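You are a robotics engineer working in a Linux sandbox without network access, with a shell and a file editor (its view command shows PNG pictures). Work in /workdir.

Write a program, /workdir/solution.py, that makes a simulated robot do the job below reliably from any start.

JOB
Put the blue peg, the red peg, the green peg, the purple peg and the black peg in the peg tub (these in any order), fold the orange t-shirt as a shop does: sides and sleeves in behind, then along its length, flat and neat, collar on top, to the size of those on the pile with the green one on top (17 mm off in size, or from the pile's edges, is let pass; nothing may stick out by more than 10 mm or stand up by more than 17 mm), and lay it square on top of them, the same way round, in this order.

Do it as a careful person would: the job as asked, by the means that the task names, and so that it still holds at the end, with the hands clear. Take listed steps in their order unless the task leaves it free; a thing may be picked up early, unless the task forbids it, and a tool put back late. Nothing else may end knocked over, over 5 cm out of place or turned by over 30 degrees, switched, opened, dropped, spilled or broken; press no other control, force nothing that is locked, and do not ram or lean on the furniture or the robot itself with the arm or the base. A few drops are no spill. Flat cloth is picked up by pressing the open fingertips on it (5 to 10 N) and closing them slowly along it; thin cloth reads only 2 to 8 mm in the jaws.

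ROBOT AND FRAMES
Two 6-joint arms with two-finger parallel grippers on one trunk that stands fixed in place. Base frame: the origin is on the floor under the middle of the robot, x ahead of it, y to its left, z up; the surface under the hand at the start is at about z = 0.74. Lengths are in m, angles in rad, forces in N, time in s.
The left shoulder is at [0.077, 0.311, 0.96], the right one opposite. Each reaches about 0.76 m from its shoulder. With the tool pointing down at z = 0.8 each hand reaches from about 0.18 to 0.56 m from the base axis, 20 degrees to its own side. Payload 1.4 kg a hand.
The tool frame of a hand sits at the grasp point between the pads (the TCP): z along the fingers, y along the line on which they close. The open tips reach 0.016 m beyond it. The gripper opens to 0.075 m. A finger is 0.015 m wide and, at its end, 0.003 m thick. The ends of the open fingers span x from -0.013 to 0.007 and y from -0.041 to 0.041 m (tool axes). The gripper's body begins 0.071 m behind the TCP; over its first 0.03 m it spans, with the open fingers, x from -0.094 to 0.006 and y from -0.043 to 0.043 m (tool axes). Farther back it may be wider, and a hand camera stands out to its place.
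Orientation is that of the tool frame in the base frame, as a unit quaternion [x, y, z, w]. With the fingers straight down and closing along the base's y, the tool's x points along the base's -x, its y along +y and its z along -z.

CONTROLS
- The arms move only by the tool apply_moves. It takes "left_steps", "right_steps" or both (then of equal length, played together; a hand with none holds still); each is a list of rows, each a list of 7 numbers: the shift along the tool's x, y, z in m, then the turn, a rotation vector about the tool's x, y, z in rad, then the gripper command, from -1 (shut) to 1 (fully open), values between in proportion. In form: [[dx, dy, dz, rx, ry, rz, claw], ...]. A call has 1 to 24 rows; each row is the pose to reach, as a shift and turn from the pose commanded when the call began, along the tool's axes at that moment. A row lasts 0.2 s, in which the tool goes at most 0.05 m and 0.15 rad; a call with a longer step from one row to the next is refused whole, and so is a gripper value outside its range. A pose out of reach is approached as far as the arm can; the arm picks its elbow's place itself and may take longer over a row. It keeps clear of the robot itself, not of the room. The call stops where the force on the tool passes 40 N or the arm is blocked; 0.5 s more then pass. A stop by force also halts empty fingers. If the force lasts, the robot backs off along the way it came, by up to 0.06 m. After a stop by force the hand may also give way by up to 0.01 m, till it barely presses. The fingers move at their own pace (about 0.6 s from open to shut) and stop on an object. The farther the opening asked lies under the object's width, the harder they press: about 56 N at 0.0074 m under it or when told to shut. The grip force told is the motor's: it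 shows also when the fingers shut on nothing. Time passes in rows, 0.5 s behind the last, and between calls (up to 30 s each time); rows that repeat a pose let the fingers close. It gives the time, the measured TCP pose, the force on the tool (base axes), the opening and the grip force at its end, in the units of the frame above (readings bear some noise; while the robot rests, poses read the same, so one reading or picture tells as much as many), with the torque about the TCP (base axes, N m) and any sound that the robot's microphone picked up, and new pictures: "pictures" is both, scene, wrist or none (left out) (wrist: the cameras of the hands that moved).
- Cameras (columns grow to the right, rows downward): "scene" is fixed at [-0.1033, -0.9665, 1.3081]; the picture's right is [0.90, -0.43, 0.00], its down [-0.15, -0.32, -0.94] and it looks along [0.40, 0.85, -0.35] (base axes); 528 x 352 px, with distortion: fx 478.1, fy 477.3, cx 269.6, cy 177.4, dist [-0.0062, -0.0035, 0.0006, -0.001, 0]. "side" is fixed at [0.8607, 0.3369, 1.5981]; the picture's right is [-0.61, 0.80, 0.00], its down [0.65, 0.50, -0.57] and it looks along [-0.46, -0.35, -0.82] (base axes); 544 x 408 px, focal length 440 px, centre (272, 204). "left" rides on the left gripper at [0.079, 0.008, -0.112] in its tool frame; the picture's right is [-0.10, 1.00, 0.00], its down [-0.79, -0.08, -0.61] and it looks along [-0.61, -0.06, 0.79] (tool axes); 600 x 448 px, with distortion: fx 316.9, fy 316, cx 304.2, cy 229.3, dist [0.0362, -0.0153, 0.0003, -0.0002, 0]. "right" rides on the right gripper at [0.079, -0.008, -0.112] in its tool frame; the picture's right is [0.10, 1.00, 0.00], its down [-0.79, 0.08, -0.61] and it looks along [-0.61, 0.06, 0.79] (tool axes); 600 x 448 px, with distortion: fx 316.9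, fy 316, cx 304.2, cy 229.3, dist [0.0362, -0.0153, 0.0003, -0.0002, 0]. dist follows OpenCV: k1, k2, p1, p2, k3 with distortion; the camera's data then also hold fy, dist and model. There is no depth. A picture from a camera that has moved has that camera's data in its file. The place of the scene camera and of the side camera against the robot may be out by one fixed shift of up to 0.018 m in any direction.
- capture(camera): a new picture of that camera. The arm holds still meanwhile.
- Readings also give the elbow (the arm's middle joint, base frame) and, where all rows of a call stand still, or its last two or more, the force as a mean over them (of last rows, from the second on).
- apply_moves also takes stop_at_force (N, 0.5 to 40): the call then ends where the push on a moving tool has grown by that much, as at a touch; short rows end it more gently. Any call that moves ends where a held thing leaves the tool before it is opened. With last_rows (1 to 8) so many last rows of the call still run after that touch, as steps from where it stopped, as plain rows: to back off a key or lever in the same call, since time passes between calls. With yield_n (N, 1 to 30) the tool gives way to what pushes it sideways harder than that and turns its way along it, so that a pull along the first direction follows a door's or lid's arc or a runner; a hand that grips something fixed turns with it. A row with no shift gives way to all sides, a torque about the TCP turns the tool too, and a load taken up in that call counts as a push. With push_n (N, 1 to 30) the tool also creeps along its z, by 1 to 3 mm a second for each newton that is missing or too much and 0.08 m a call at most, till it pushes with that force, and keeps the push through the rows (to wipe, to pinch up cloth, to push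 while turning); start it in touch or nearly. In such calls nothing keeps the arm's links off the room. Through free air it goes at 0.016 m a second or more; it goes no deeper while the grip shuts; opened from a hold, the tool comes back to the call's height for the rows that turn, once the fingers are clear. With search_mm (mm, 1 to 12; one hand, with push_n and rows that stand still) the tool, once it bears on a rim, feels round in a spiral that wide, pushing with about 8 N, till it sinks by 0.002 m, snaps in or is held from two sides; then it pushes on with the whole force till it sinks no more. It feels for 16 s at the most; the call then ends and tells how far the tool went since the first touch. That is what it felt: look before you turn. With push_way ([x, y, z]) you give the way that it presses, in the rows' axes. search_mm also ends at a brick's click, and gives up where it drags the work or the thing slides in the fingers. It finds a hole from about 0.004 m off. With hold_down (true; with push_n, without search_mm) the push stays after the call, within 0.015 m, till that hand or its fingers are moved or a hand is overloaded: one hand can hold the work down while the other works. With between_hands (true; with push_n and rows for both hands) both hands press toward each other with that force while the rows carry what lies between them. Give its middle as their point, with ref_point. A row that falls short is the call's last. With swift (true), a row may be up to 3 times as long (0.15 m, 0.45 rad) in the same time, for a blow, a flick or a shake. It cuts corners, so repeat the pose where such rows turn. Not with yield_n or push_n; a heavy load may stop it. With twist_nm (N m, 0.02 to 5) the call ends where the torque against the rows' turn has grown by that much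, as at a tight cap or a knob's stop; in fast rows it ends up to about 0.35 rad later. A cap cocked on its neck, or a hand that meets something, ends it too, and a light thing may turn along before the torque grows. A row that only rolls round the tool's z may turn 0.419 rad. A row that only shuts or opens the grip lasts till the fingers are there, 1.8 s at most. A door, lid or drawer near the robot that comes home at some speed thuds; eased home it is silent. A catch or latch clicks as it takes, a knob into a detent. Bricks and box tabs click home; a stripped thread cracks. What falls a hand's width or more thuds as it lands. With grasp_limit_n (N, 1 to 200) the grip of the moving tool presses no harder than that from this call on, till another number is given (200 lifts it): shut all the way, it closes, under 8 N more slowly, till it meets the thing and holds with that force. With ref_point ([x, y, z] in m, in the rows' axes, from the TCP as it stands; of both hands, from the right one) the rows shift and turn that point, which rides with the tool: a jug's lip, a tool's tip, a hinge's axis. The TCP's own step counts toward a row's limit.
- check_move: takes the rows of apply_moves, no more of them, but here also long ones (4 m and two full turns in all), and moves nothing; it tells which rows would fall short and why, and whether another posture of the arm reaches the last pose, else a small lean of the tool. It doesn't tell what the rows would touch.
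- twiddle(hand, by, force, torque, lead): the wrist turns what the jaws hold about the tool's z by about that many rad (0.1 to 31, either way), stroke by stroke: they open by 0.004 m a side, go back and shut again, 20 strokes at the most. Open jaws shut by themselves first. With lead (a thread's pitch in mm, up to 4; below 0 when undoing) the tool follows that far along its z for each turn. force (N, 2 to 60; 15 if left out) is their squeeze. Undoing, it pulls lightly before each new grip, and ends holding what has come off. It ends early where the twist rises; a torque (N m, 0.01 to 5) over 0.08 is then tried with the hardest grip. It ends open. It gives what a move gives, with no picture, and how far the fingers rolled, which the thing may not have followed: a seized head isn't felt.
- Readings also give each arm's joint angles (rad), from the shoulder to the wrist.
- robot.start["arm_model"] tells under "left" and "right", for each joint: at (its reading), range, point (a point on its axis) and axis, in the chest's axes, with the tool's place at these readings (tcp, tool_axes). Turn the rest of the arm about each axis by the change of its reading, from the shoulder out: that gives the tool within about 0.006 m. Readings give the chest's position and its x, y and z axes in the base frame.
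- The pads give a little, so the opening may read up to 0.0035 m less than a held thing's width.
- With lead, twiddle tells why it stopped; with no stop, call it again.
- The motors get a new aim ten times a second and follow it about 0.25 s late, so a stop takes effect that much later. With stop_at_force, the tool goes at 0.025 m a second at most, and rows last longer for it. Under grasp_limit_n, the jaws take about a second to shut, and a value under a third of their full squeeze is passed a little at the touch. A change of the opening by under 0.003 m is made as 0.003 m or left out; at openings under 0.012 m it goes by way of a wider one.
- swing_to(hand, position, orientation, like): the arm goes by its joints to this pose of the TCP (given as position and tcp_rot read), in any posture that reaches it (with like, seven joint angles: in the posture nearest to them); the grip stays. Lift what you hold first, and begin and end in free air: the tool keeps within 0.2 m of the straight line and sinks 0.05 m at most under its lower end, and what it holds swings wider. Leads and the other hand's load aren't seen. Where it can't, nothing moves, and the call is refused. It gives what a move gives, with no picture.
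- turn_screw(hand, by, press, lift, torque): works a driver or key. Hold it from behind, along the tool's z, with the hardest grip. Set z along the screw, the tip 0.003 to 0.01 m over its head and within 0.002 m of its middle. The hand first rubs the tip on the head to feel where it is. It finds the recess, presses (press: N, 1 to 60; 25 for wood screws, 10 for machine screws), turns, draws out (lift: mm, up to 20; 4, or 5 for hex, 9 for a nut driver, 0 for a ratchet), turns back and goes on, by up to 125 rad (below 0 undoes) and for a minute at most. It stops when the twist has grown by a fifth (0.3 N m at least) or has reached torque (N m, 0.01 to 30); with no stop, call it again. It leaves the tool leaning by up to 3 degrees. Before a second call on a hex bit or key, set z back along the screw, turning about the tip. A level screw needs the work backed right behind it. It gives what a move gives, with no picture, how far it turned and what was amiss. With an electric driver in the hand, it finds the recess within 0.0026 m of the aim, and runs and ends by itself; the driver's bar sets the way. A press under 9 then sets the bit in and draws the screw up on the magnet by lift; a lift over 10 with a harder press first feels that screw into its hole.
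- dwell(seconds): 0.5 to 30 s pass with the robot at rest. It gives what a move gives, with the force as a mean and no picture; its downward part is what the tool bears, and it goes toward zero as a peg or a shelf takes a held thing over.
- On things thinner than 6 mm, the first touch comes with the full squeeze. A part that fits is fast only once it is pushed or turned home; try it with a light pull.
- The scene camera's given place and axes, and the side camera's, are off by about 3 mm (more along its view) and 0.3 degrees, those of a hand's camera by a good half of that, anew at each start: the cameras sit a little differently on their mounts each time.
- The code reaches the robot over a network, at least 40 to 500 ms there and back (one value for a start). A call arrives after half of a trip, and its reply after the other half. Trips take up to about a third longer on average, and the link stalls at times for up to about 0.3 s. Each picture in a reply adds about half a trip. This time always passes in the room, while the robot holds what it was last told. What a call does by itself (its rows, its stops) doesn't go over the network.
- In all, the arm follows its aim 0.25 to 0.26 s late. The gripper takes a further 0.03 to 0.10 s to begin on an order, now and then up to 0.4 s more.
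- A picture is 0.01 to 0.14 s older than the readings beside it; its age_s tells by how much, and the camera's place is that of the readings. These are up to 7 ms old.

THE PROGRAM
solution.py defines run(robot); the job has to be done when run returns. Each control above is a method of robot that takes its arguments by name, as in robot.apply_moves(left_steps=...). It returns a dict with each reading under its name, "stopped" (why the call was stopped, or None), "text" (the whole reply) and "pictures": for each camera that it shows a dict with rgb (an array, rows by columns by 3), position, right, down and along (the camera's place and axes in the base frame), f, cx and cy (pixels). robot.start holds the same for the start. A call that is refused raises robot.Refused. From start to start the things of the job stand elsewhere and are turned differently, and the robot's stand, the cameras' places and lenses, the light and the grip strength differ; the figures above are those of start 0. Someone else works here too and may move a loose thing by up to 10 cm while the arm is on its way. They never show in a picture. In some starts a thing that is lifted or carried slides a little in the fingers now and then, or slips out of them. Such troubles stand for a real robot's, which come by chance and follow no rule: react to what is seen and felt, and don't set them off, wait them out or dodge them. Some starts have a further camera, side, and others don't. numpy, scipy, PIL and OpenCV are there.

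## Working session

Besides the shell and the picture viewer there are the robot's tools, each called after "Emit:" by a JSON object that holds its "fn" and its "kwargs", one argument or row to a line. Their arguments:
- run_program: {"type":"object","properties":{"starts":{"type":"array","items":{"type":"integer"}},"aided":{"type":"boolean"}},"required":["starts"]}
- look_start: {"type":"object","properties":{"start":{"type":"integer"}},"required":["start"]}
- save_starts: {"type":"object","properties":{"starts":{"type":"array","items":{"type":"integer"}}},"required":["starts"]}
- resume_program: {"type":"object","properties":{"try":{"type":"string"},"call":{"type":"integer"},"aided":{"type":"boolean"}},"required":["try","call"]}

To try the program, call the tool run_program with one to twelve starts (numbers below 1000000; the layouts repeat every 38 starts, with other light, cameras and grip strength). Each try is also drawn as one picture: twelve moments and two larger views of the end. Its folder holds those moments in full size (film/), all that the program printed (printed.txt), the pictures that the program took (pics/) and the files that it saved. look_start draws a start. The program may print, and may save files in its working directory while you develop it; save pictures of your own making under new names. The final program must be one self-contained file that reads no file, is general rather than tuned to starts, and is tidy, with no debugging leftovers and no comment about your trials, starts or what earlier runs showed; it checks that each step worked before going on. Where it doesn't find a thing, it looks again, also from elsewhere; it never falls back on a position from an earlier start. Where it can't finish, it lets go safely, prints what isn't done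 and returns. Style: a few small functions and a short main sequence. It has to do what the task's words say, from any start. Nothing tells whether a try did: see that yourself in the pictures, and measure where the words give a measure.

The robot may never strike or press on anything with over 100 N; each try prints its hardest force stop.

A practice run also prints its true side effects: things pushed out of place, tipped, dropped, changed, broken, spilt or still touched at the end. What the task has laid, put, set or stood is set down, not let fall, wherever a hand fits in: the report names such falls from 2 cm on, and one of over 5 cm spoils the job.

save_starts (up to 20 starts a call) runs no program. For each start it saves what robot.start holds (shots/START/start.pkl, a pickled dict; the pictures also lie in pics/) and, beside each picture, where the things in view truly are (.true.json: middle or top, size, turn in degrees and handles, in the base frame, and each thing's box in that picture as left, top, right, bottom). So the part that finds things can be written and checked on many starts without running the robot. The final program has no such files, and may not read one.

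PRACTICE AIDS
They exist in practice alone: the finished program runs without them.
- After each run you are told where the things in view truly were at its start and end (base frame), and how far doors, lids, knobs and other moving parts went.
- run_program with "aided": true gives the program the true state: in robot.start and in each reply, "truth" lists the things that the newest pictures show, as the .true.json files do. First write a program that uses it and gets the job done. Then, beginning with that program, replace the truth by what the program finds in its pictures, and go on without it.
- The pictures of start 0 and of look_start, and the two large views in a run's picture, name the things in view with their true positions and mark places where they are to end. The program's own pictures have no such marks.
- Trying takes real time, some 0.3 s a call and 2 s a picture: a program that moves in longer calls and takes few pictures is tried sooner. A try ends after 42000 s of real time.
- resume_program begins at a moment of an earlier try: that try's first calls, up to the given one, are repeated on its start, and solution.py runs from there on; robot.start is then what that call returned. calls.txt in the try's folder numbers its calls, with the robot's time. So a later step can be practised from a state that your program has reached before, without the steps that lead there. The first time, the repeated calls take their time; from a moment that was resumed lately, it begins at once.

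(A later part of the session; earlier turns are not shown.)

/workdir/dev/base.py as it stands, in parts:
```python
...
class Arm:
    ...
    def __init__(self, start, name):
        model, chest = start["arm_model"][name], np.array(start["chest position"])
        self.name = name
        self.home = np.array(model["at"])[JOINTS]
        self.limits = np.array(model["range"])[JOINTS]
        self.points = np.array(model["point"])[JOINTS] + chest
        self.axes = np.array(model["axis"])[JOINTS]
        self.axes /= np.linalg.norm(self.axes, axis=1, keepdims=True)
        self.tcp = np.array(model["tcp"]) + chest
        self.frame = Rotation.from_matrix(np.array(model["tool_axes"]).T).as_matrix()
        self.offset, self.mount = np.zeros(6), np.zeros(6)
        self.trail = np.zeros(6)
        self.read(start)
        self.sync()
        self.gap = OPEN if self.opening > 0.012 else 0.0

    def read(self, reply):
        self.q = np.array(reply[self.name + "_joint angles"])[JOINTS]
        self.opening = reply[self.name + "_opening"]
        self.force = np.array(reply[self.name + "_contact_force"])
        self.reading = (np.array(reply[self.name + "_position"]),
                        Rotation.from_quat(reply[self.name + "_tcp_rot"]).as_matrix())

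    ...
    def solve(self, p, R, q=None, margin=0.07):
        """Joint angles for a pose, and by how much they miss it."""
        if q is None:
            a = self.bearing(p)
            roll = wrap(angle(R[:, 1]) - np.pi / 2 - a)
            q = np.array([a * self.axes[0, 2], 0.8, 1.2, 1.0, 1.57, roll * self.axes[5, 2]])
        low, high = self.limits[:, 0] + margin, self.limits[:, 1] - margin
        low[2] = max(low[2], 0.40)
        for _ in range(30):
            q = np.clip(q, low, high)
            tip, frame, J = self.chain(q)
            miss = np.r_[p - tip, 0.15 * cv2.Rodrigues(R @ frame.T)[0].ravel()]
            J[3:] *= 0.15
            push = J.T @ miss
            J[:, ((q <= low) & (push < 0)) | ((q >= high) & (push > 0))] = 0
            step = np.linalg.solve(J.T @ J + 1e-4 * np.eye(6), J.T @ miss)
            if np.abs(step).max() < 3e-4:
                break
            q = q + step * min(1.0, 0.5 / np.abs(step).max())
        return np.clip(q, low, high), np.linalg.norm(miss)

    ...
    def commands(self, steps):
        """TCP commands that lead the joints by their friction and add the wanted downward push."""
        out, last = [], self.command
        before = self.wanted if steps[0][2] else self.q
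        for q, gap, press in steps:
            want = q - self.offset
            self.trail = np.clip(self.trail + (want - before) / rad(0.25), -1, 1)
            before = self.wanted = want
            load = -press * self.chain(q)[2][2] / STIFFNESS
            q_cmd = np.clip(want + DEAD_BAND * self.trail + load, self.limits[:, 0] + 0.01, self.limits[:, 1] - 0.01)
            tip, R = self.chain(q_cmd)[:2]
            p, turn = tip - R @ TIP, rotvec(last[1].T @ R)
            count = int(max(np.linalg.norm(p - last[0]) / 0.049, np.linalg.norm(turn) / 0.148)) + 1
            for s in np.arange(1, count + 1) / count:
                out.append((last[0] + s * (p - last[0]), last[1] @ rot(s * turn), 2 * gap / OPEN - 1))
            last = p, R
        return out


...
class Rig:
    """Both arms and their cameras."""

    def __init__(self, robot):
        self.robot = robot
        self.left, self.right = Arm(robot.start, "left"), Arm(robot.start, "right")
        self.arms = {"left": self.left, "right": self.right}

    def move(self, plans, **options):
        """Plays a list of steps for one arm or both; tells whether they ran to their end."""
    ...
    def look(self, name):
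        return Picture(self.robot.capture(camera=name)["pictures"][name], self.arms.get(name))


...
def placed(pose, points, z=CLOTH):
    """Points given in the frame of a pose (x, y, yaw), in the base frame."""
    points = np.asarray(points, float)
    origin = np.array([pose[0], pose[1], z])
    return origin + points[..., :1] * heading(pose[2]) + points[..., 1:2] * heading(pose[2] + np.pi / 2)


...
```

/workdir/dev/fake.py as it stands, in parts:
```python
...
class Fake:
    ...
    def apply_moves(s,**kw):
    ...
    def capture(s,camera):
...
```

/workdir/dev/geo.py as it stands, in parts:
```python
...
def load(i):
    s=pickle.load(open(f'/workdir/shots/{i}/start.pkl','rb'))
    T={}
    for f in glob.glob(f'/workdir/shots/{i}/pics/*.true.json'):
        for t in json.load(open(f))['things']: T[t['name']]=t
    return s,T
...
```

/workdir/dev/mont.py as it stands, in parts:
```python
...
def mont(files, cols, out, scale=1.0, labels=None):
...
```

View /workdir/dev/a.png

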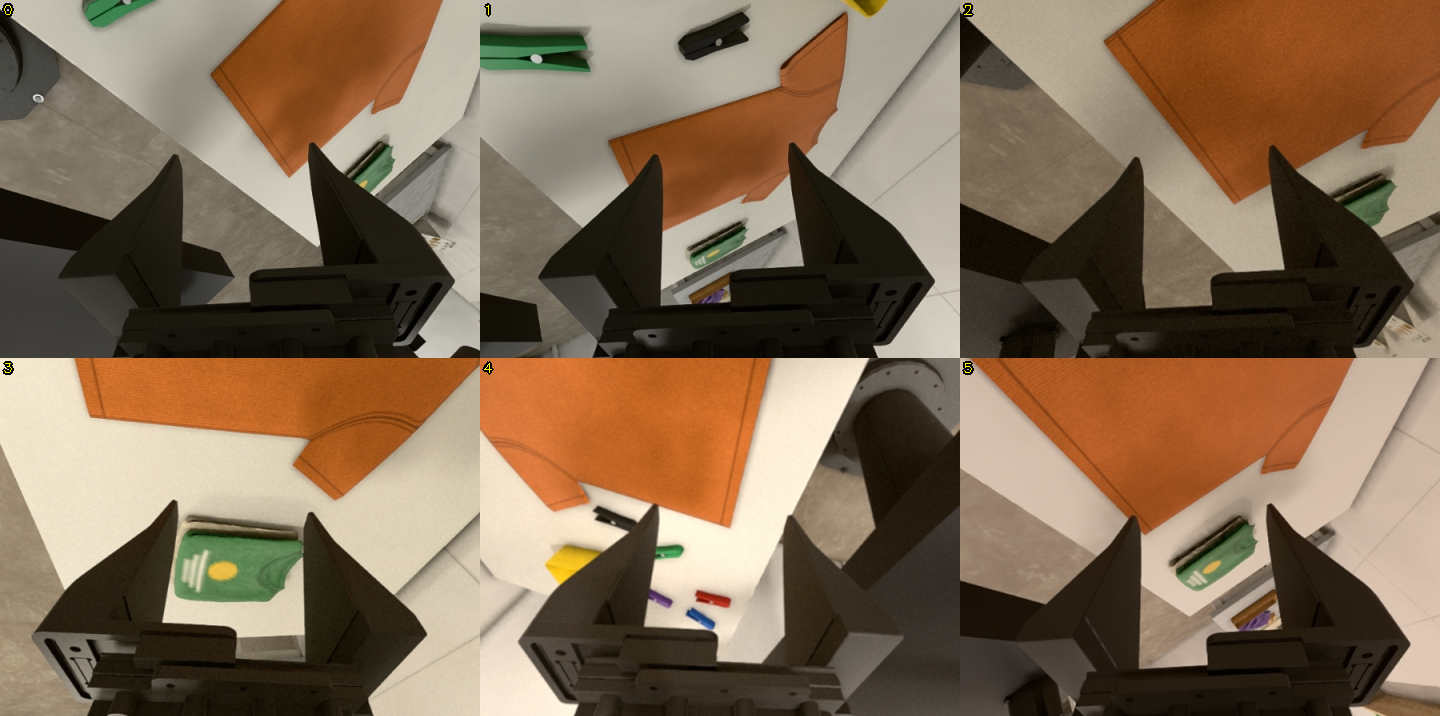

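```bash
mkdir -p /workdir/src && cd /workdir/src && cat > a_arm.py <<'E'
from functools import cached_property

import cv2
import numpy as np
from scipy.optimize import least_squares
from scipy.spatial.transform import Rotation

rad = np.radians
UP = np.array([0.0, 0.0, 1.0])
TABLE = 0.74
TRAVEL = 0.85                                   # fingertips at this height clear everything on the table
OPEN = 0.075
TIP = np.array([-0.003, 0.0, 0.016])            # middle of the fingertips, from the TCP
EYE = np.array([0.082, 0.0, -0.128])            # hand camera, from the fingertips
JOINTS = [0, 1, 3, 4, 5, 6]                     # the readings that belong to real joints
DEAD_BAND = rad([0.3, 1.25, 1.05, 1.25, 0.75, 1.05])   # how far friction makes each joint trail
STIFFNESS = np.array([80.0, 80.0, 80.0, 10.0, 10.0, 10.0])


class Failed(Exception):
    """A step that cannot be finished."""


# ---------------------------------------------------------------- geometry

def rot(v):
    return cv2.Rodrigues(np.asarray(v, float))[0]


def rotvec(R):
    return Rotation.from_matrix(R).as_rotvec()


def heading(a):
    return np.array([np.cos(a), np.sin(a), 0.0])


def angle(v):
    return np.arctan2(v[1], v[0])


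def wrap(a, period=2 * np.pi):
    return (a + period / 2) % period - period / 2


def at(p, z):
    return np.array([p[0], p[1], z])


def blend(R0, R1, share):
    return R0 @ rot(share * rotvec(R0.T @ R1))


def pointing(yaw, tilt=0.0, side=0.0, spin=0.0):
    """Fingers down, closing across the heading yaw. Tilt swings the tips along it, side to its left,
    and spin turns the hand to the left about its fingers."""
    return rot(yaw * UP) @ rot([side, 0, 0]) @ rot([0, -tilt, 0]) @ rot(spin * UP) @ np.diag([-1.0, 1.0, -1.0])


def placed(pose, points, z=TABLE):
    """Points given in the frame of a pose (x, y, yaw), in the base frame."""
    points = np.asarray(points, float)
    return at(pose, z) + points[..., :1] * heading(pose[2]) + points[..., 1:2] * heading(pose[2] + np.pi / 2)


def local(pose, points):
    """Base points in the frame of a pose: along its heading, and to the left of it."""
    d = np.asarray(points)[..., :2] - np.asarray(pose[:2])
    return np.stack([d @ heading(pose[2])[:2], d @ heading(pose[2] + np.pi / 2)[:2]], -1)


# ---------------------------------------------------------------- arms

class Arm:
    """Kinematics and planning of one arm. Poses are those of the fingertips. A step is (joints, gap, press)."""

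    def __init__(self, start, name):
        model, chest = start["arm_model"][name], np.array(start["chest position"])
        self.name = name
        self.home = np.array(model["at"])[JOINTS]
        self.limits = np.array(model["range"])[JOINTS]
        self.points = np.array(model["point"])[JOINTS] + chest
        self.axes = np.array(model["axis"])[JOINTS]
        self.axes /= np.linalg.norm(self.axes, axis=1, keepdims=True)
        self.tcp = np.array(model["tcp"]) + chest
        self.frame = Rotation.from_matrix(np.array(model["tool_axes"]).T).as_matrix()
        self.errors, self.shift = np.zeros(15), np.zeros(3)
        self.usual = self.solve(at(self.points[0] + [0.36, 0, 0], TABLE), pointing(0))[0]
        self.white = table_colour(start["pictures"][name]["rgb"])
        self.read(start)
        self.sync()
        self.gap = OPEN

    def read(self, reply):
        self.q = np.array(reply[self.name + "_joint angles"])[JOINTS]
        self.opening = reply[self.name + "_opening"]
        self.reading = (np.array(reply[self.name + "_position"]),
                        Rotation.from_quat(reply[self.name + "_tcp_rot"]).as_matrix())

    def sync(self):
        """Plans on from where the arm is, as the robot does after a stop."""
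        self.command, self.aim, self.wanted = self.reading, self.q, self.q
        self.trail, self.bias = np.zeros(6), np.zeros(6)

    def correct(self, errors):
        """Takes joint offsets (6), the camera's mount (6) and the fingertips' error in the usual posture (3)."""
        self.errors = errors
        self.shift = self.chain(self.usual)[0] - self.chain(self.usual + errors[:6])[0] + errors[12:]

    def chain(self, q):
        """Fingertip position, orientation and Jacobian as the robot reckons them."""
        R, t, points, axes = np.eye(3), np.zeros(3), np.empty((6, 3)), np.empty((6, 3))
        for j in range(6):
            points[j], axes[j] = R @ self.points[j] + t, R @ self.axes[j]
            turn = rot(self.axes[j] * (q[j] - self.home[j]))
            t = t + R @ (self.points[j] - turn @ self.points[j])
            R = R @ turn
        tip = R @ (self.tcp + self.frame @ TIP) + t
        return tip, R @ self.frame, np.vstack([np.cross(axes, tip - points).T, axes.T])

    def corrected(self, q):
        tip, R, J = self.chain(q + self.errors[:6])
        return tip + self.shift, R, J

    def pose(self):
        return self.corrected(self.q)[:2]

    def goal(self):
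        return self.corrected(self.aim)[:2]

    def bearing(self, p):
        return angle(np.asarray(p)[:2] - self.points[0, :2])

    def span(self, p):
        return np.linalg.norm(np.asarray(p)[:2] - self.points[0, :2])

    def solve(self, p, R, q=None, margin=0.06):
        """Joint angles for a pose, and by how much they miss it."""
        if q is None:
            a = self.bearing(p - 0.2 * R[:, 2])
            roll = wrap(angle(R[:, 1] + np.cross(UP, -R[:, 0])) - np.pi / 2 - a)
            q = np.array([a * self.axes[0, 2], 0.8, 1.2, 1.0, 1.57, roll * self.axes[5, 2]])
        low, high = self.limits[:, 0] + margin, self.limits[:, 1] - margin
        low[2], high[2] = 0.40, min(high[2], 2.75)
        for _ in range(30):
            q = np.clip(q, low, high)
            tip, frame, J = self.corrected(q)
            miss = np.r_[p - tip, 0.15 * cv2.Rodrigues(R @ frame.T)[0].ravel()]
            J[3:] *= 0.15
            push = J.T @ miss
            J[:, ((q <= low) & (push < 0)) | ((q >= high) & (push > 0))] = 0
            step = np.linalg.solve(J.T @ J + 1e-4 * np.eye(6), J.T @ miss)
            if np.abs(step).max() < 3e-4:
                break
            q = q + step * min(1.0, 0.5 / np.abs(step).max())
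        return np.clip(q, low, high), np.linalg.norm(miss)

    def reaches(self, p, R):
        """Whether the arm can take the pose, with its camera and wrist clear of the trunk."""
        for x, y, z in (p + R @ EYE, p + R @ [-0.04, 0, -0.2]):
            if x < 0.17 and abs(y) < 0.42 and z < 1.08:
                return False
        return self.solve(p, R, margin=0.09)[1] < 1e-3

    def line(self, p, R=None, gap=None, press=0.0, pace=0.03):
        """Steps along a straight line from the last planned pose."""
        p0, R0 = self.goal()
        turn = rotvec(R0.T @ (R0 if R is None else R))
        count = int(max(1, np.ceil(np.linalg.norm(p - p0) / pace), np.ceil(np.linalg.norm(turn) / 0.11)))
        self.gap = self.gap if gap is None else gap
        steps = []
        for s in np.arange(1, count + 1) / count:
            self.aim = self.solve(p0 + s * (p - p0), R0 @ rot(s * turn), self.aim)[0]
            steps.append((self.aim, self.gap, press))
        return steps

    def swing(self, p, R, gap=None, pace=0.04):
        """Steps through joint space, which cannot run into a joint's limit, and never sag on the way."""
        q0, self.aim = self.aim, self.solve(p, R)[0]
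        self.gap, self.bias = self.gap if gap is None else gap, np.zeros(6)
        p0 = self.corrected(q0)[0]
        count = int(max(np.linalg.norm(p - p0), np.abs(self.aim - q0).max() * 0.3) / pace) + 1
        steps = []
        for s in np.arange(1, count + 1) / count:
            q = q0 + s * (self.aim - q0)
            tip, frame = self.corrected(q)[:2]
            floor = p0[2] + s * (p[2] - p0[2])
            steps.append((q if tip[2] > floor - 0.005 else self.solve(at(tip, floor), frame, q)[0], self.gap, 0.0))
        return steps

    def stay(self, count=1, gap=None, press=0.0):
        self.gap = self.gap if gap is None else gap
        return [(self.aim, self.gap, press)] * count

    def trim(self):
        """Changes the joints' lead so that those that came to rest off their aim go on to it, or back."""
        error, lead = self.aim - self.q, DEAD_BAND * self.trail + self.bias
        pull = self.aim + lead - self.q
        off = np.abs(error) > rad([0.1, 0.15, 0.15, 0.3, 0.3, 0.6])
        lead = np.where(off, np.where(error * pull > 0, lead + error, -0.6 * pull), lead)
        self.trail = np.where(off, np.sign(error), self.trail)
        self.bias = np.clip(lead - DEAD_BAND * self.trail, -rad(2), rad(2))

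    def commands(self, steps):
        """TCP commands that lead the joints by their friction and add the wanted downward push."""
        out, last = [], self.command
        for q, gap, press in steps:
            self.trail = np.clip(self.trail + (q - self.wanted) / rad(0.25), -1, 1)
            self.wanted = q
            lead = DEAD_BAND * self.trail + self.bias - press * self.chain(q)[2][2] / STIFFNESS
            tip, R = self.chain(np.clip(q + lead, self.limits[:, 0] + 0.01, self.limits[:, 1] - 0.01))[:2]
            p, turn = tip - R @ TIP, rotvec(last[1].T @ R)
            count = int(max(np.linalg.norm(p - last[0]) / 0.049, np.linalg.norm(turn) / 0.148)) + 1
            for s in np.arange(1, count + 1) / count:
                out.append((last[0] + s * (p - last[0]), last[1] @ rot(s * turn), 2 * gap / OPEN - 1))
            last = p, R
        return out


class Rig:
    """Both arms and their cameras."""

    def __init__(self, robot):
        self.robot = robot
        self.left, self.right = Arm(robot.start, "left"), Arm(robot.start, "right")

    def move(self, arm, steps, **options):
        """Plays steps; tells whether they ran to their end."""
        rows = arm.commands(steps)
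        for part in np.array_split(np.arange(len(rows)), -(-len(rows) // 24)):
            p0, R0 = arm.command
            options[arm.name + "_steps"] = [[*(R0.T @ (p - p0)).tolist(), *rotvec(R0.T @ R).tolist(), float(claw)]
                                            for p, R, claw in (rows[i] for i in part)]
            arm.command = rows[part[-1]][:2]
            reply = self.robot.apply_moves(**options)
            self.left.read(reply)
            self.right.read(reply)
            if reply["stopped"]:
                arm.sync()
                return False
        return True

    def settle(self, arm, within=0.002):
        """Works off what friction has left of the way, with the hand in free air."""
        for _ in range(3):
            if np.linalg.norm(arm.pose()[0] - arm.goal()[0]) > within:
                arm.trim()
                self.move(arm, arm.stay())

    def go(self, arm, p, R, gap=None):
        """Takes the hand to a pose by a way that clears the things on the table."""
        tip, frame = arm.goal()
        steps = []
        if tip[2] < TRAVEL - 0.01:
            steps += arm.line(at(tip - (TRAVEL - tip[2]) * 0.3 * frame[:, 2], TRAVEL), pace=0.04)
        if p[2] < TRAVEL - 0.01:
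            steps += arm.swing(at(p - (TRAVEL - p[2]) * 0.3 * R[:, 2], TRAVEL), R, gap) + arm.line(p)
        else:
            steps += arm.swing(p, R, gap)
        if not self.move(arm, steps):
            raise Failed(f"the {arm.name} arm was stopped on its way")

    def park(self, arm):
        self.go(arm, np.array([0.28, arm.points[0, 1] * 1.4, 1.0]), pointing(0, rad(5)))

    def look(self, arm):
        return Picture(self.robot.capture(camera=arm.name)["pictures"][arm.name], arm)

    def overlook(self, arm, target, height, yaw):
        """A picture of a place from as straight above as the arm can, the picture's down along yaw."""
        for back in sorted(np.arange(-0.15, 0.5, 0.025), key=abs):
            eye = at(target, TABLE + height) - back * heading(arm.bearing(target))
            R = rot(-np.arctan2(back, height) * heading(arm.bearing(target) + np.pi / 2)) @ pointing(yaw, rad(-22))
            if arm.reaches(eye - R @ EYE, R):
                self.go(arm, eye - R @ EYE, R, OPEN)
                break
        return self.look(arm)
E
cat > b_see.py <<'E'


# ---------------------------------------------------------------- seeing

def table_colour(rgb):
    """The colour of the brightest plain surface in a picture."""
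    pixels = rgb[:170:3, ::3].reshape(-1, 3).astype(np.float32) + 1
    pixels = np.vstack([pixels, rgb[170::3, ::3].reshape(-1, 3).astype(np.float32) + 1])
    plain = pixels[pixels.min(1) > 0.68 * pixels.max(1)]
    return np.median(plain[plain.sum(1) > 0.85 * np.percentile(plain.sum(1), 90)], 0)


class Picture:
    """A picture of a hand camera. Its place follows the arm's calibration."""

    def __init__(self, data, arm):
        self.arm, self.q = arm, arm.q
        self.colour = cv2.GaussianBlur(data["rgb"].astype(np.float32), (0, 0), 0.8) / arm.white
        self.K = np.array([[data["f"], 0, data["cx"]], [0, data.get("fy", data["f"]), data["cy"]], [0, 0, 1.0]])
        self.dist = np.array(data.get("dist", np.zeros(5)), float)
        tip, R = arm.chain(self.q)[:2]
        self.mount = R.T @ (data["position"] - tip), R.T @ np.array([data["right"], data["down"], data["along"]]).T

    def place(self):
        tip, R = self.arm.corrected(self.q)[:2]
        return tip + R @ (self.mount[0] + self.arm.errors[6:9]), R @ rot(self.arm.errors[9:12]) @ self.mount[1]

    def rays(self, pixels):
        if not len(pixels):
            return np.zeros((0, 3))
        flat = cv2.undistortPoints(np.asarray(pixels, float).reshape(-1, 1, 2), self.K, self.dist)[:, 0]
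        rays = np.c_[flat, np.ones(len(flat))]
        return rays / np.linalg.norm(rays, axis=1, keepdims=True)

    def ground(self, pixels, z):
        """Where the pixels' rays meet the height z."""
        c, R = self.place()
        d = self.rays(pixels) @ R.T
        return c + d * ((z - c[2]) / np.minimum(d[:, 2], -1e-3))[:, None]

    def sample(self, image, points):
        """An image's values at a grid of base points; NaN where these are not seen."""
        c, R = self.place()
        seen = (points - c) @ R
        flat = seen[..., :2] / np.maximum(seen[..., 2:], 1e-4)
        r2 = np.minimum((flat ** 2).sum(-1, keepdims=True), 3)
        xy = flat * (1 + self.dist[0] * r2 + self.dist[1] * r2 ** 2) * self.K.diagonal()[:2] + self.K[:2, 2]
        xy = np.clip(xy, -9, 2000).astype(np.float32)
        return cv2.remap(np.where(self.hidden, np.nan, image).astype(np.float32), xy[..., 0], xy[..., 1],
                         cv2.INTER_LINEAR, borderValue=np.nan)

    @cached_property
    def hidden(self):
        """The robot's own dark parts and the picture's border."""
        labels = cv2.connectedComponents((self.colour.max(2) < 0.3).astype(np.uint8))[1]
        own = np.isin(labels, labels[-1][labels[-1] > 0]).astype(np.uint8)
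        own[[0, -1]] = own[:, [0, -1]] = 1
        return cv2.dilate(own, np.ones((7, 7))) > 0

    @cached_property
    def hsv(self):
        return np.moveaxis(cv2.cvtColor(self.colour, cv2.COLOR_RGB2HSV), -1, 0)

    def mask(self, name):
        hue, saturation, value = self.hsv
        if name == "black":
            found = (value < 0.3) & (saturation * value < 0.09) & ~self.hidden
        else:
            middle, reach, least = HUES[name]
            found = (np.abs(wrap(hue - middle, 360)) < reach) & (saturation > least) & (saturation * value > 0.09)
        return cv2.morphologyEx(found.astype(np.uint8), cv2.MORPH_OPEN, np.ones((3, 3)))

    def blobs(self, name, least=100):
        """For each patch of a colour, the pixels of its outline that are seen steeply and not hidden."""
        found, across = [], np.arange(-4, 5.01, 0.5)
        for c in cv2.findContours(self.mask(name), cv2.RETR_EXTERNAL, cv2.CHAIN_APPROX_NONE)[0]:
            if cv2.contourArea(c) < least:
                continue
            t = (np.roll(c, -3, 0) - np.roll(c, 3, 0))[:, 0]
            keep = ~self.hidden[c[:, 0, 1], c[:, 0, 0]] & t.any(1)
            keep &= (self.rays(c[:, 0]) @ self.place()[1].T)[:, 2] < -0.4
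            if keep.sum() < 12:
                continue
            c, n = c[keep, 0], (np.c_[-t[:, 1], t[:, 0]] / np.linalg.norm(t + 1e-6, axis=1, keepdims=True))[keep]
            xy = (c[:, None] + n[:, None] * across[:, None]).astype(np.float32)
            v = cv2.remap(self.colour, xy[..., 0], xy[..., 1], cv2.INTER_LINEAR, borderMode=cv2.BORDER_REPLICATE)
            if name != "black":
                v = v - v.mean(2, keepdims=True)
            step = v[:, :1] - v[:, -1:]
            share = np.clip(((v - v[:, -1:]) * step).sum(2) / ((step ** 2).sum(2) + 1e-6), 0, 1)
            found.append(c + n * (across[0] - 0.25 + 0.5 * share.sum(1, keepdims=True)))
        return found

    @cached_property
    def cloth(self):
        """The outline of the orange shirt, as pixels."""
        return np.vstack([np.zeros((0, 2))] + self.blobs("orange", 1500))


HUES = {"orange": (23, 11, 0.5), "yellow": (52, 14, 0.5), "green": (135, 45, 0.25),
        "red": (355, 14, 0.5), "blue": (215, 28, 0.4), "purple": (280, 32, 0.3)}


def fit_box(pic, pixels, heights, size=None):
    """Pose (x, y, yaw along its length) and size of a box that fills an outline between some heights."""
    layers = np.array([pic.ground(pixels, z)[:, :2] for z in heights])
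    (x, y), sides, turn = cv2.minAreaRect((layers.mean(0) * 1000).astype(np.float32))
    guess = np.array([x / 1000, y / 1000, rad(turn + 90 * (sides[0] < sides[1])), max(sides) / 1000, min(sides) / 1000])

    def misfit(v):
        return (np.abs(local(v, layers)) - (v[3:] if size is None else np.array(size)) / 2).max(2).min(0)

    for scale in (0.006, 0.0015):
        guess = least_squares(misfit, guess, loss="cauchy", f_scale=scale, x_scale=[1, 1, 10, 1, 1]).x
    return guess[:3], guess[3:], np.median(np.abs(misfit(guess)))


# The shirt's outline as it lies open: distance from the hem, and from the middle line.
HALF = np.array([[0.0, 0.166], [0.267, 0.166], [0.2505, 0.2045], [0.3444, 0.2615], [0.4028, 0.1653],
                 [0.4424, 0.0674], [0.4536, 0.0543], [0.4428, 0.0311], [0.439, 0.0]])
OUTLINE = np.vstack([HALF, HALF[-2::-1] * [1, -1]])
CLOTH = TABLE + 0.002


def match_shirt(pics):
    """The rough pose (middle of the hem, heading to the collar) of the open shirt, and how well it fits."""
    cell = 0.005
    grid = np.stack(np.meshgrid(np.arange(-0.1, 1.2, cell), np.arange(-1.0, 0.6, cell), [CLOTH], indexing="ij"), -1)[:, :, 0]
    seen = np.sign(np.nansum([p.sample(2.0 * p.mask("orange") - 1, grid) for p in pics], 0)).astype(np.float32)
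    best = 0, None
    for yaw in rad(np.arange(-40, 41, 4)):
        inside = np.zeros((160, 160), np.uint8)
        cv2.fillPoly(inside, [np.int32(placed((0.2, 0.4, yaw), OUTLINE)[:, 1::-1] / cell)], 1)
        template = 2.0 * inside - cv2.dilate(inside, np.ones((17, 17)))
        _, score, _, (col, row) = cv2.minMaxLoc(cv2.matchTemplate(seen, template.astype(np.float32), cv2.TM_CCORR))
        if score / np.abs(template).sum() > best[0]:
            best = score / np.abs(template).sum(), np.r_[grid[row, col, :2] + [0.2, 0.4], yaw]
    return best[::-1]


def nearest_side(points, polygon):
    """For each point, the index of the nearest side of a polygon and the distance to it."""
    d = np.roll(polygon, -1, 0) - polygon
    t = np.clip(((points[:, None] - polygon) * d).sum(2) / (d * d).sum(1), 0, 1)
    gap = np.linalg.norm(points[:, None] - polygon - t[..., None] * d, axis=2)
    return gap.argmin(1), gap.min(1)


def fit_shirt(pics, shirt, arm=None, beyond=-1.0):
    """Fits the shirt's pose to its outline left of `beyond`; with an arm, also that arm's errors."""
    spread = np.r_[rad([1.0, 0.8, 1.3, 2.5, 2.0, 2.5]), [0.002] * 3, rad([0.3] * 3), [0.003] * 3]

    def misfit(x, views):
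        if arm:
            arm.correct(x[3:])
        corners, out = placed(x[:3], OUTLINE, CLOTH), []
        for pic, rays, sides in views:
            c, R = pic.place()
            n = np.cross(corners - c, np.roll(corners, -1, 0) - c)
            out.append(pic.K[0, 0] * ((n / np.linalg.norm(n, axis=1, keepdims=True))[sides] * (rays @ R.T)).sum(1))
        return np.concatenate(out)

    def cost(x, views, scale):
        e = misfit(x, views)
        return np.r_[0.3 * e / (1 + (e / scale) ** 2) ** 0.3, (x[:3] - shirt) / 0.1, x[3:] / spread[:len(x) - 3]]

    x = np.r_[shirt, arm.errors if arm else []]
    for scale in (20, 8, 3, 1.5, 1.5):
        views = []
        for pic in pics:
            points = local(x[:3], pic.ground(pic.cloth[::6], CLOTH))
            sides, gap = nearest_side(points, OUTLINE)
            keep = (gap < 0.06) & (points[:, 1] > beyond)
            views.append((pic, pic.rays(pic.cloth[::6][keep]), sides[keep]))
        if sum(len(v[1]) for v in views) < 30:
            raise Failed("too little of the shirt is seen")
        x = least_squares(cost, x, args=(views, scale), x_scale=0.01, max_nfev=6).x
    return x[:3], np.median(np.abs(misfit(x, views)))


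def cloth_points(pics, frame, z=TABLE + 0.005):
    """The shirt's outline in some pictures, in a frame."""
    return local(frame, np.vstack([p.ground(p.cloth, z) for p in pics]))


def table_edge(pics, shirt):
    """How far the table goes on in front of the hem."""
    x = np.arange(-0.16, 0.0, 0.002)
    best = 0.1, 0.16
    for turn in rad(np.arange(-8, 9, 2)):
        grid = placed((*shirt[:2], shirt[2] + turn), np.stack(np.meshgrid(x, np.arange(-0.1, 0.1, 0.005)), -1))
        light = np.vstack([p.sample(p.colour.mean(2), grid) for p in pics])
        step = np.ma.median(np.ma.masked_invalid(light[:, 3:] - light[:, :-3]), 0).filled(0)
        best = max(best, (step.max(), -x[step.argmax()] - 0.003))
    return best[1]


def see_pile(pic):
    """Pose (middle, heading to the collar) and size of the green shirt; its print lies away from the collar."""
    for pixels in sorted(pic.blobs("green", 1500), key=len, reverse=True):
        pose, size, error = fit_box(pic, pixels, TABLE + np.array([0.028, 0.036]))
        spots = np.stack(np.meshgrid(np.linspace(-0.4, 0.4, 60) * size[0], np.linspace(-0.35, 0.35, 30) * size[1]), -1)
        printed = pic.sample(pic.colour[..., 0] > 0.6, placed(pose, spots, TABLE + 0.04)) > 0.5
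        if 0.15 < size[1] < size[0] < 0.3 and error < 0.004 and printed.any():
            return np.r_[pose[:2], wrap(pose[2] + np.pi * (spots[printed, 0].mean() > 0))], size
    return None
E
cd /workdir && cat > dev/ld.py <<'E'
"""Loads a try's pictures as Picture objects. exec after the solution's code."""
import pickle, glob, json, os, sys
sys.path.insert(0,'/workdir/dev'); from mont import mont
np.set_printoptions(precision=4,suppress=True,linewidth=190)
def load_run(d):
    if not d.startswith('/'): d=glob.glob('/workdir/runs/'+d)[-1]
    st, log = pickle.load(open(d + '/log.pkl', 'rb'))
    arms = {h: Arm(st, h) for h in ('left', 'right')}
    files = sorted(f for f in glob.glob(d + '/pics/*.png') if not os.path.basename(f).startswith('000'))
    pics = []
    for i, (name, kw, r) in enumerate(log):
        if 'left_joint angles' in r:
            for a in arms.values(): a.read(r)
        if name == 'capture':
            f = files.pop(0); assert kw['camera'] in f, (f, kw)
            if kw['camera'] not in arms: continue
            data = json.load(open(f[:-4] + '.json')); data['rgb'] = cv2.imread(f)[..., ::-1].copy()
            p = Picture(data, arms[kw['camera']]); p.call = i + 1; p.truth = r.get('truth'); p.file = f; p.rgb=data['rgb']
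            pics.append(p)
    return st, arms, pics, log
def shirt_of(truth):
    c = np.array([t for t in truth if 'orange' in t['name']][0]['own_corners'])[:, :2]
    v = (c[1] - c[0]) + (c[2] - c[3]); return np.r_[(c[0] + c[1]) / 2, angle(v) - np.pi / 2]
def load_005(s):
    d = f'/workdir/runs/005_start{s}'; st = pickle.load(open(d + '/start.pkl', 'rb')); L = pickle.load(open(d + '/log.pkl', 'rb'))
    arms = {h: Arm(st, h) for h in ('left', 'right')}; pics = []
    for tag, cmd, r in L:
        for a in arms.values(): a.read(r)
        for h, p in r.get('pictures', {}).items():
            if h in arms: pics.append(Picture(p, arms[h])); pics[-1].truth = r.get('truth'); pics[-1].rgb=p['rgb']
    return st, arms, pics
E
cat > dev/t4.py <<'E'
exec(open('/workdir/src/a_arm.py').read()+open('/workdir/src/b_see.py').read()); exec(open('/workdir/dev/ld.py').read())
import time
ims=[]
for s in (2,9,12,24,28):
    st,arms,pics=load_005(s); sh=shirt_of(st['truth']); R=[p for p in pics if p.arm.name=='right']
    t=time.time(); g,sc=match_shirt(R[:3]); t1=time.time()
    f,e=fit_shirt(R[:6],g,arms['right']); t2=time.time()
    print(s,'white',arms['right'].white,'match',(g-sh)*[1e3,1e3,57.3],round(sc,2),'fit',(f-sh)*[1e3,1e3,57.3],round(e,2),'edge',table_edge(R,f),'t %.2f %.2f'%(t1-t,t2-t1))
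    fit_shirt(R,f,arms['right'])
    for p in R:
        r=see_pile(p); tr=[t for t in p.truth if 'green t' in t['name']]
        if r and tr: print('   pile',(r[0][:2]-tr[0]['centre'][:2])*1e3,np.degrees(r[0][2])-tr[0]['yaw']-90,r[1])
    for p in [p for p in pics if p.arm.name=='left'][:2]:
        im=p.rgb[...,::-1].copy()
        for n,c in dict(orange=(255,0,0),yellow=(255,0,255),green=(0,0,255),red=(0,255,0),blue=(0,255,255),purple=(255,255,0),black=(0,128,255)).items():
            for b in p.blobs(n):
                for x,y in b: im[int(round(y)).__rmod__(1)*0+min(447,max(0,int(round(y)))) if int(round(y)) else 0,min(599,max(0,int(round(x))))]=c
        im[p.hidden]//=2; im[p.hidden,0]+=60; ims.append(im)
mont(ims[:9],3,'/workdir/dev/a.png',0.9)
E
python3 dev/t4.py
```

```text
2 white [217. 203. 182.] match [-19.5     11.5     -1.1636] 0.66 fit [-2.748   3.1088  0.9182] 0.69 edge 0.08499999999999994 t 0.13 0.77
   pile [-1.425  -4.6987] 1.0614214951483376 [0.2095 0.1754]
9 white [194. 192. 176.] match [ 5.5    -0.5     1.2321] 0.69 fit [ 4.994  -9.0038  2.0703] 0.4 edge 0.09699999999999995 t 0.10 0.56
12 white [203. 195. 180.] match [-8.5     2.5     0.4786] 0.66 fit [-3.3035  2.6482 -0.0478] 0.46 edge 0.16 t 0.10 0.73
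24 white [221. 209. 183.] match [-13.      22.      -3.4912] 0.78 fit [-1.3388  0.9206 -0.1876] 0.61 edge 0.09099999999999994 t 0.09 0.66
   pile [-9.2585 -5.2177] 0.42800706228399577 [0.207  0.1733]
28 white [246. 241. 228.] match [ 5.5    14.5    -1.2306] 0.52 fit [ 2.3571  4.4345 -0.4613] 0.44 edge 0.13899999999999998 t 0.09 0.69
```

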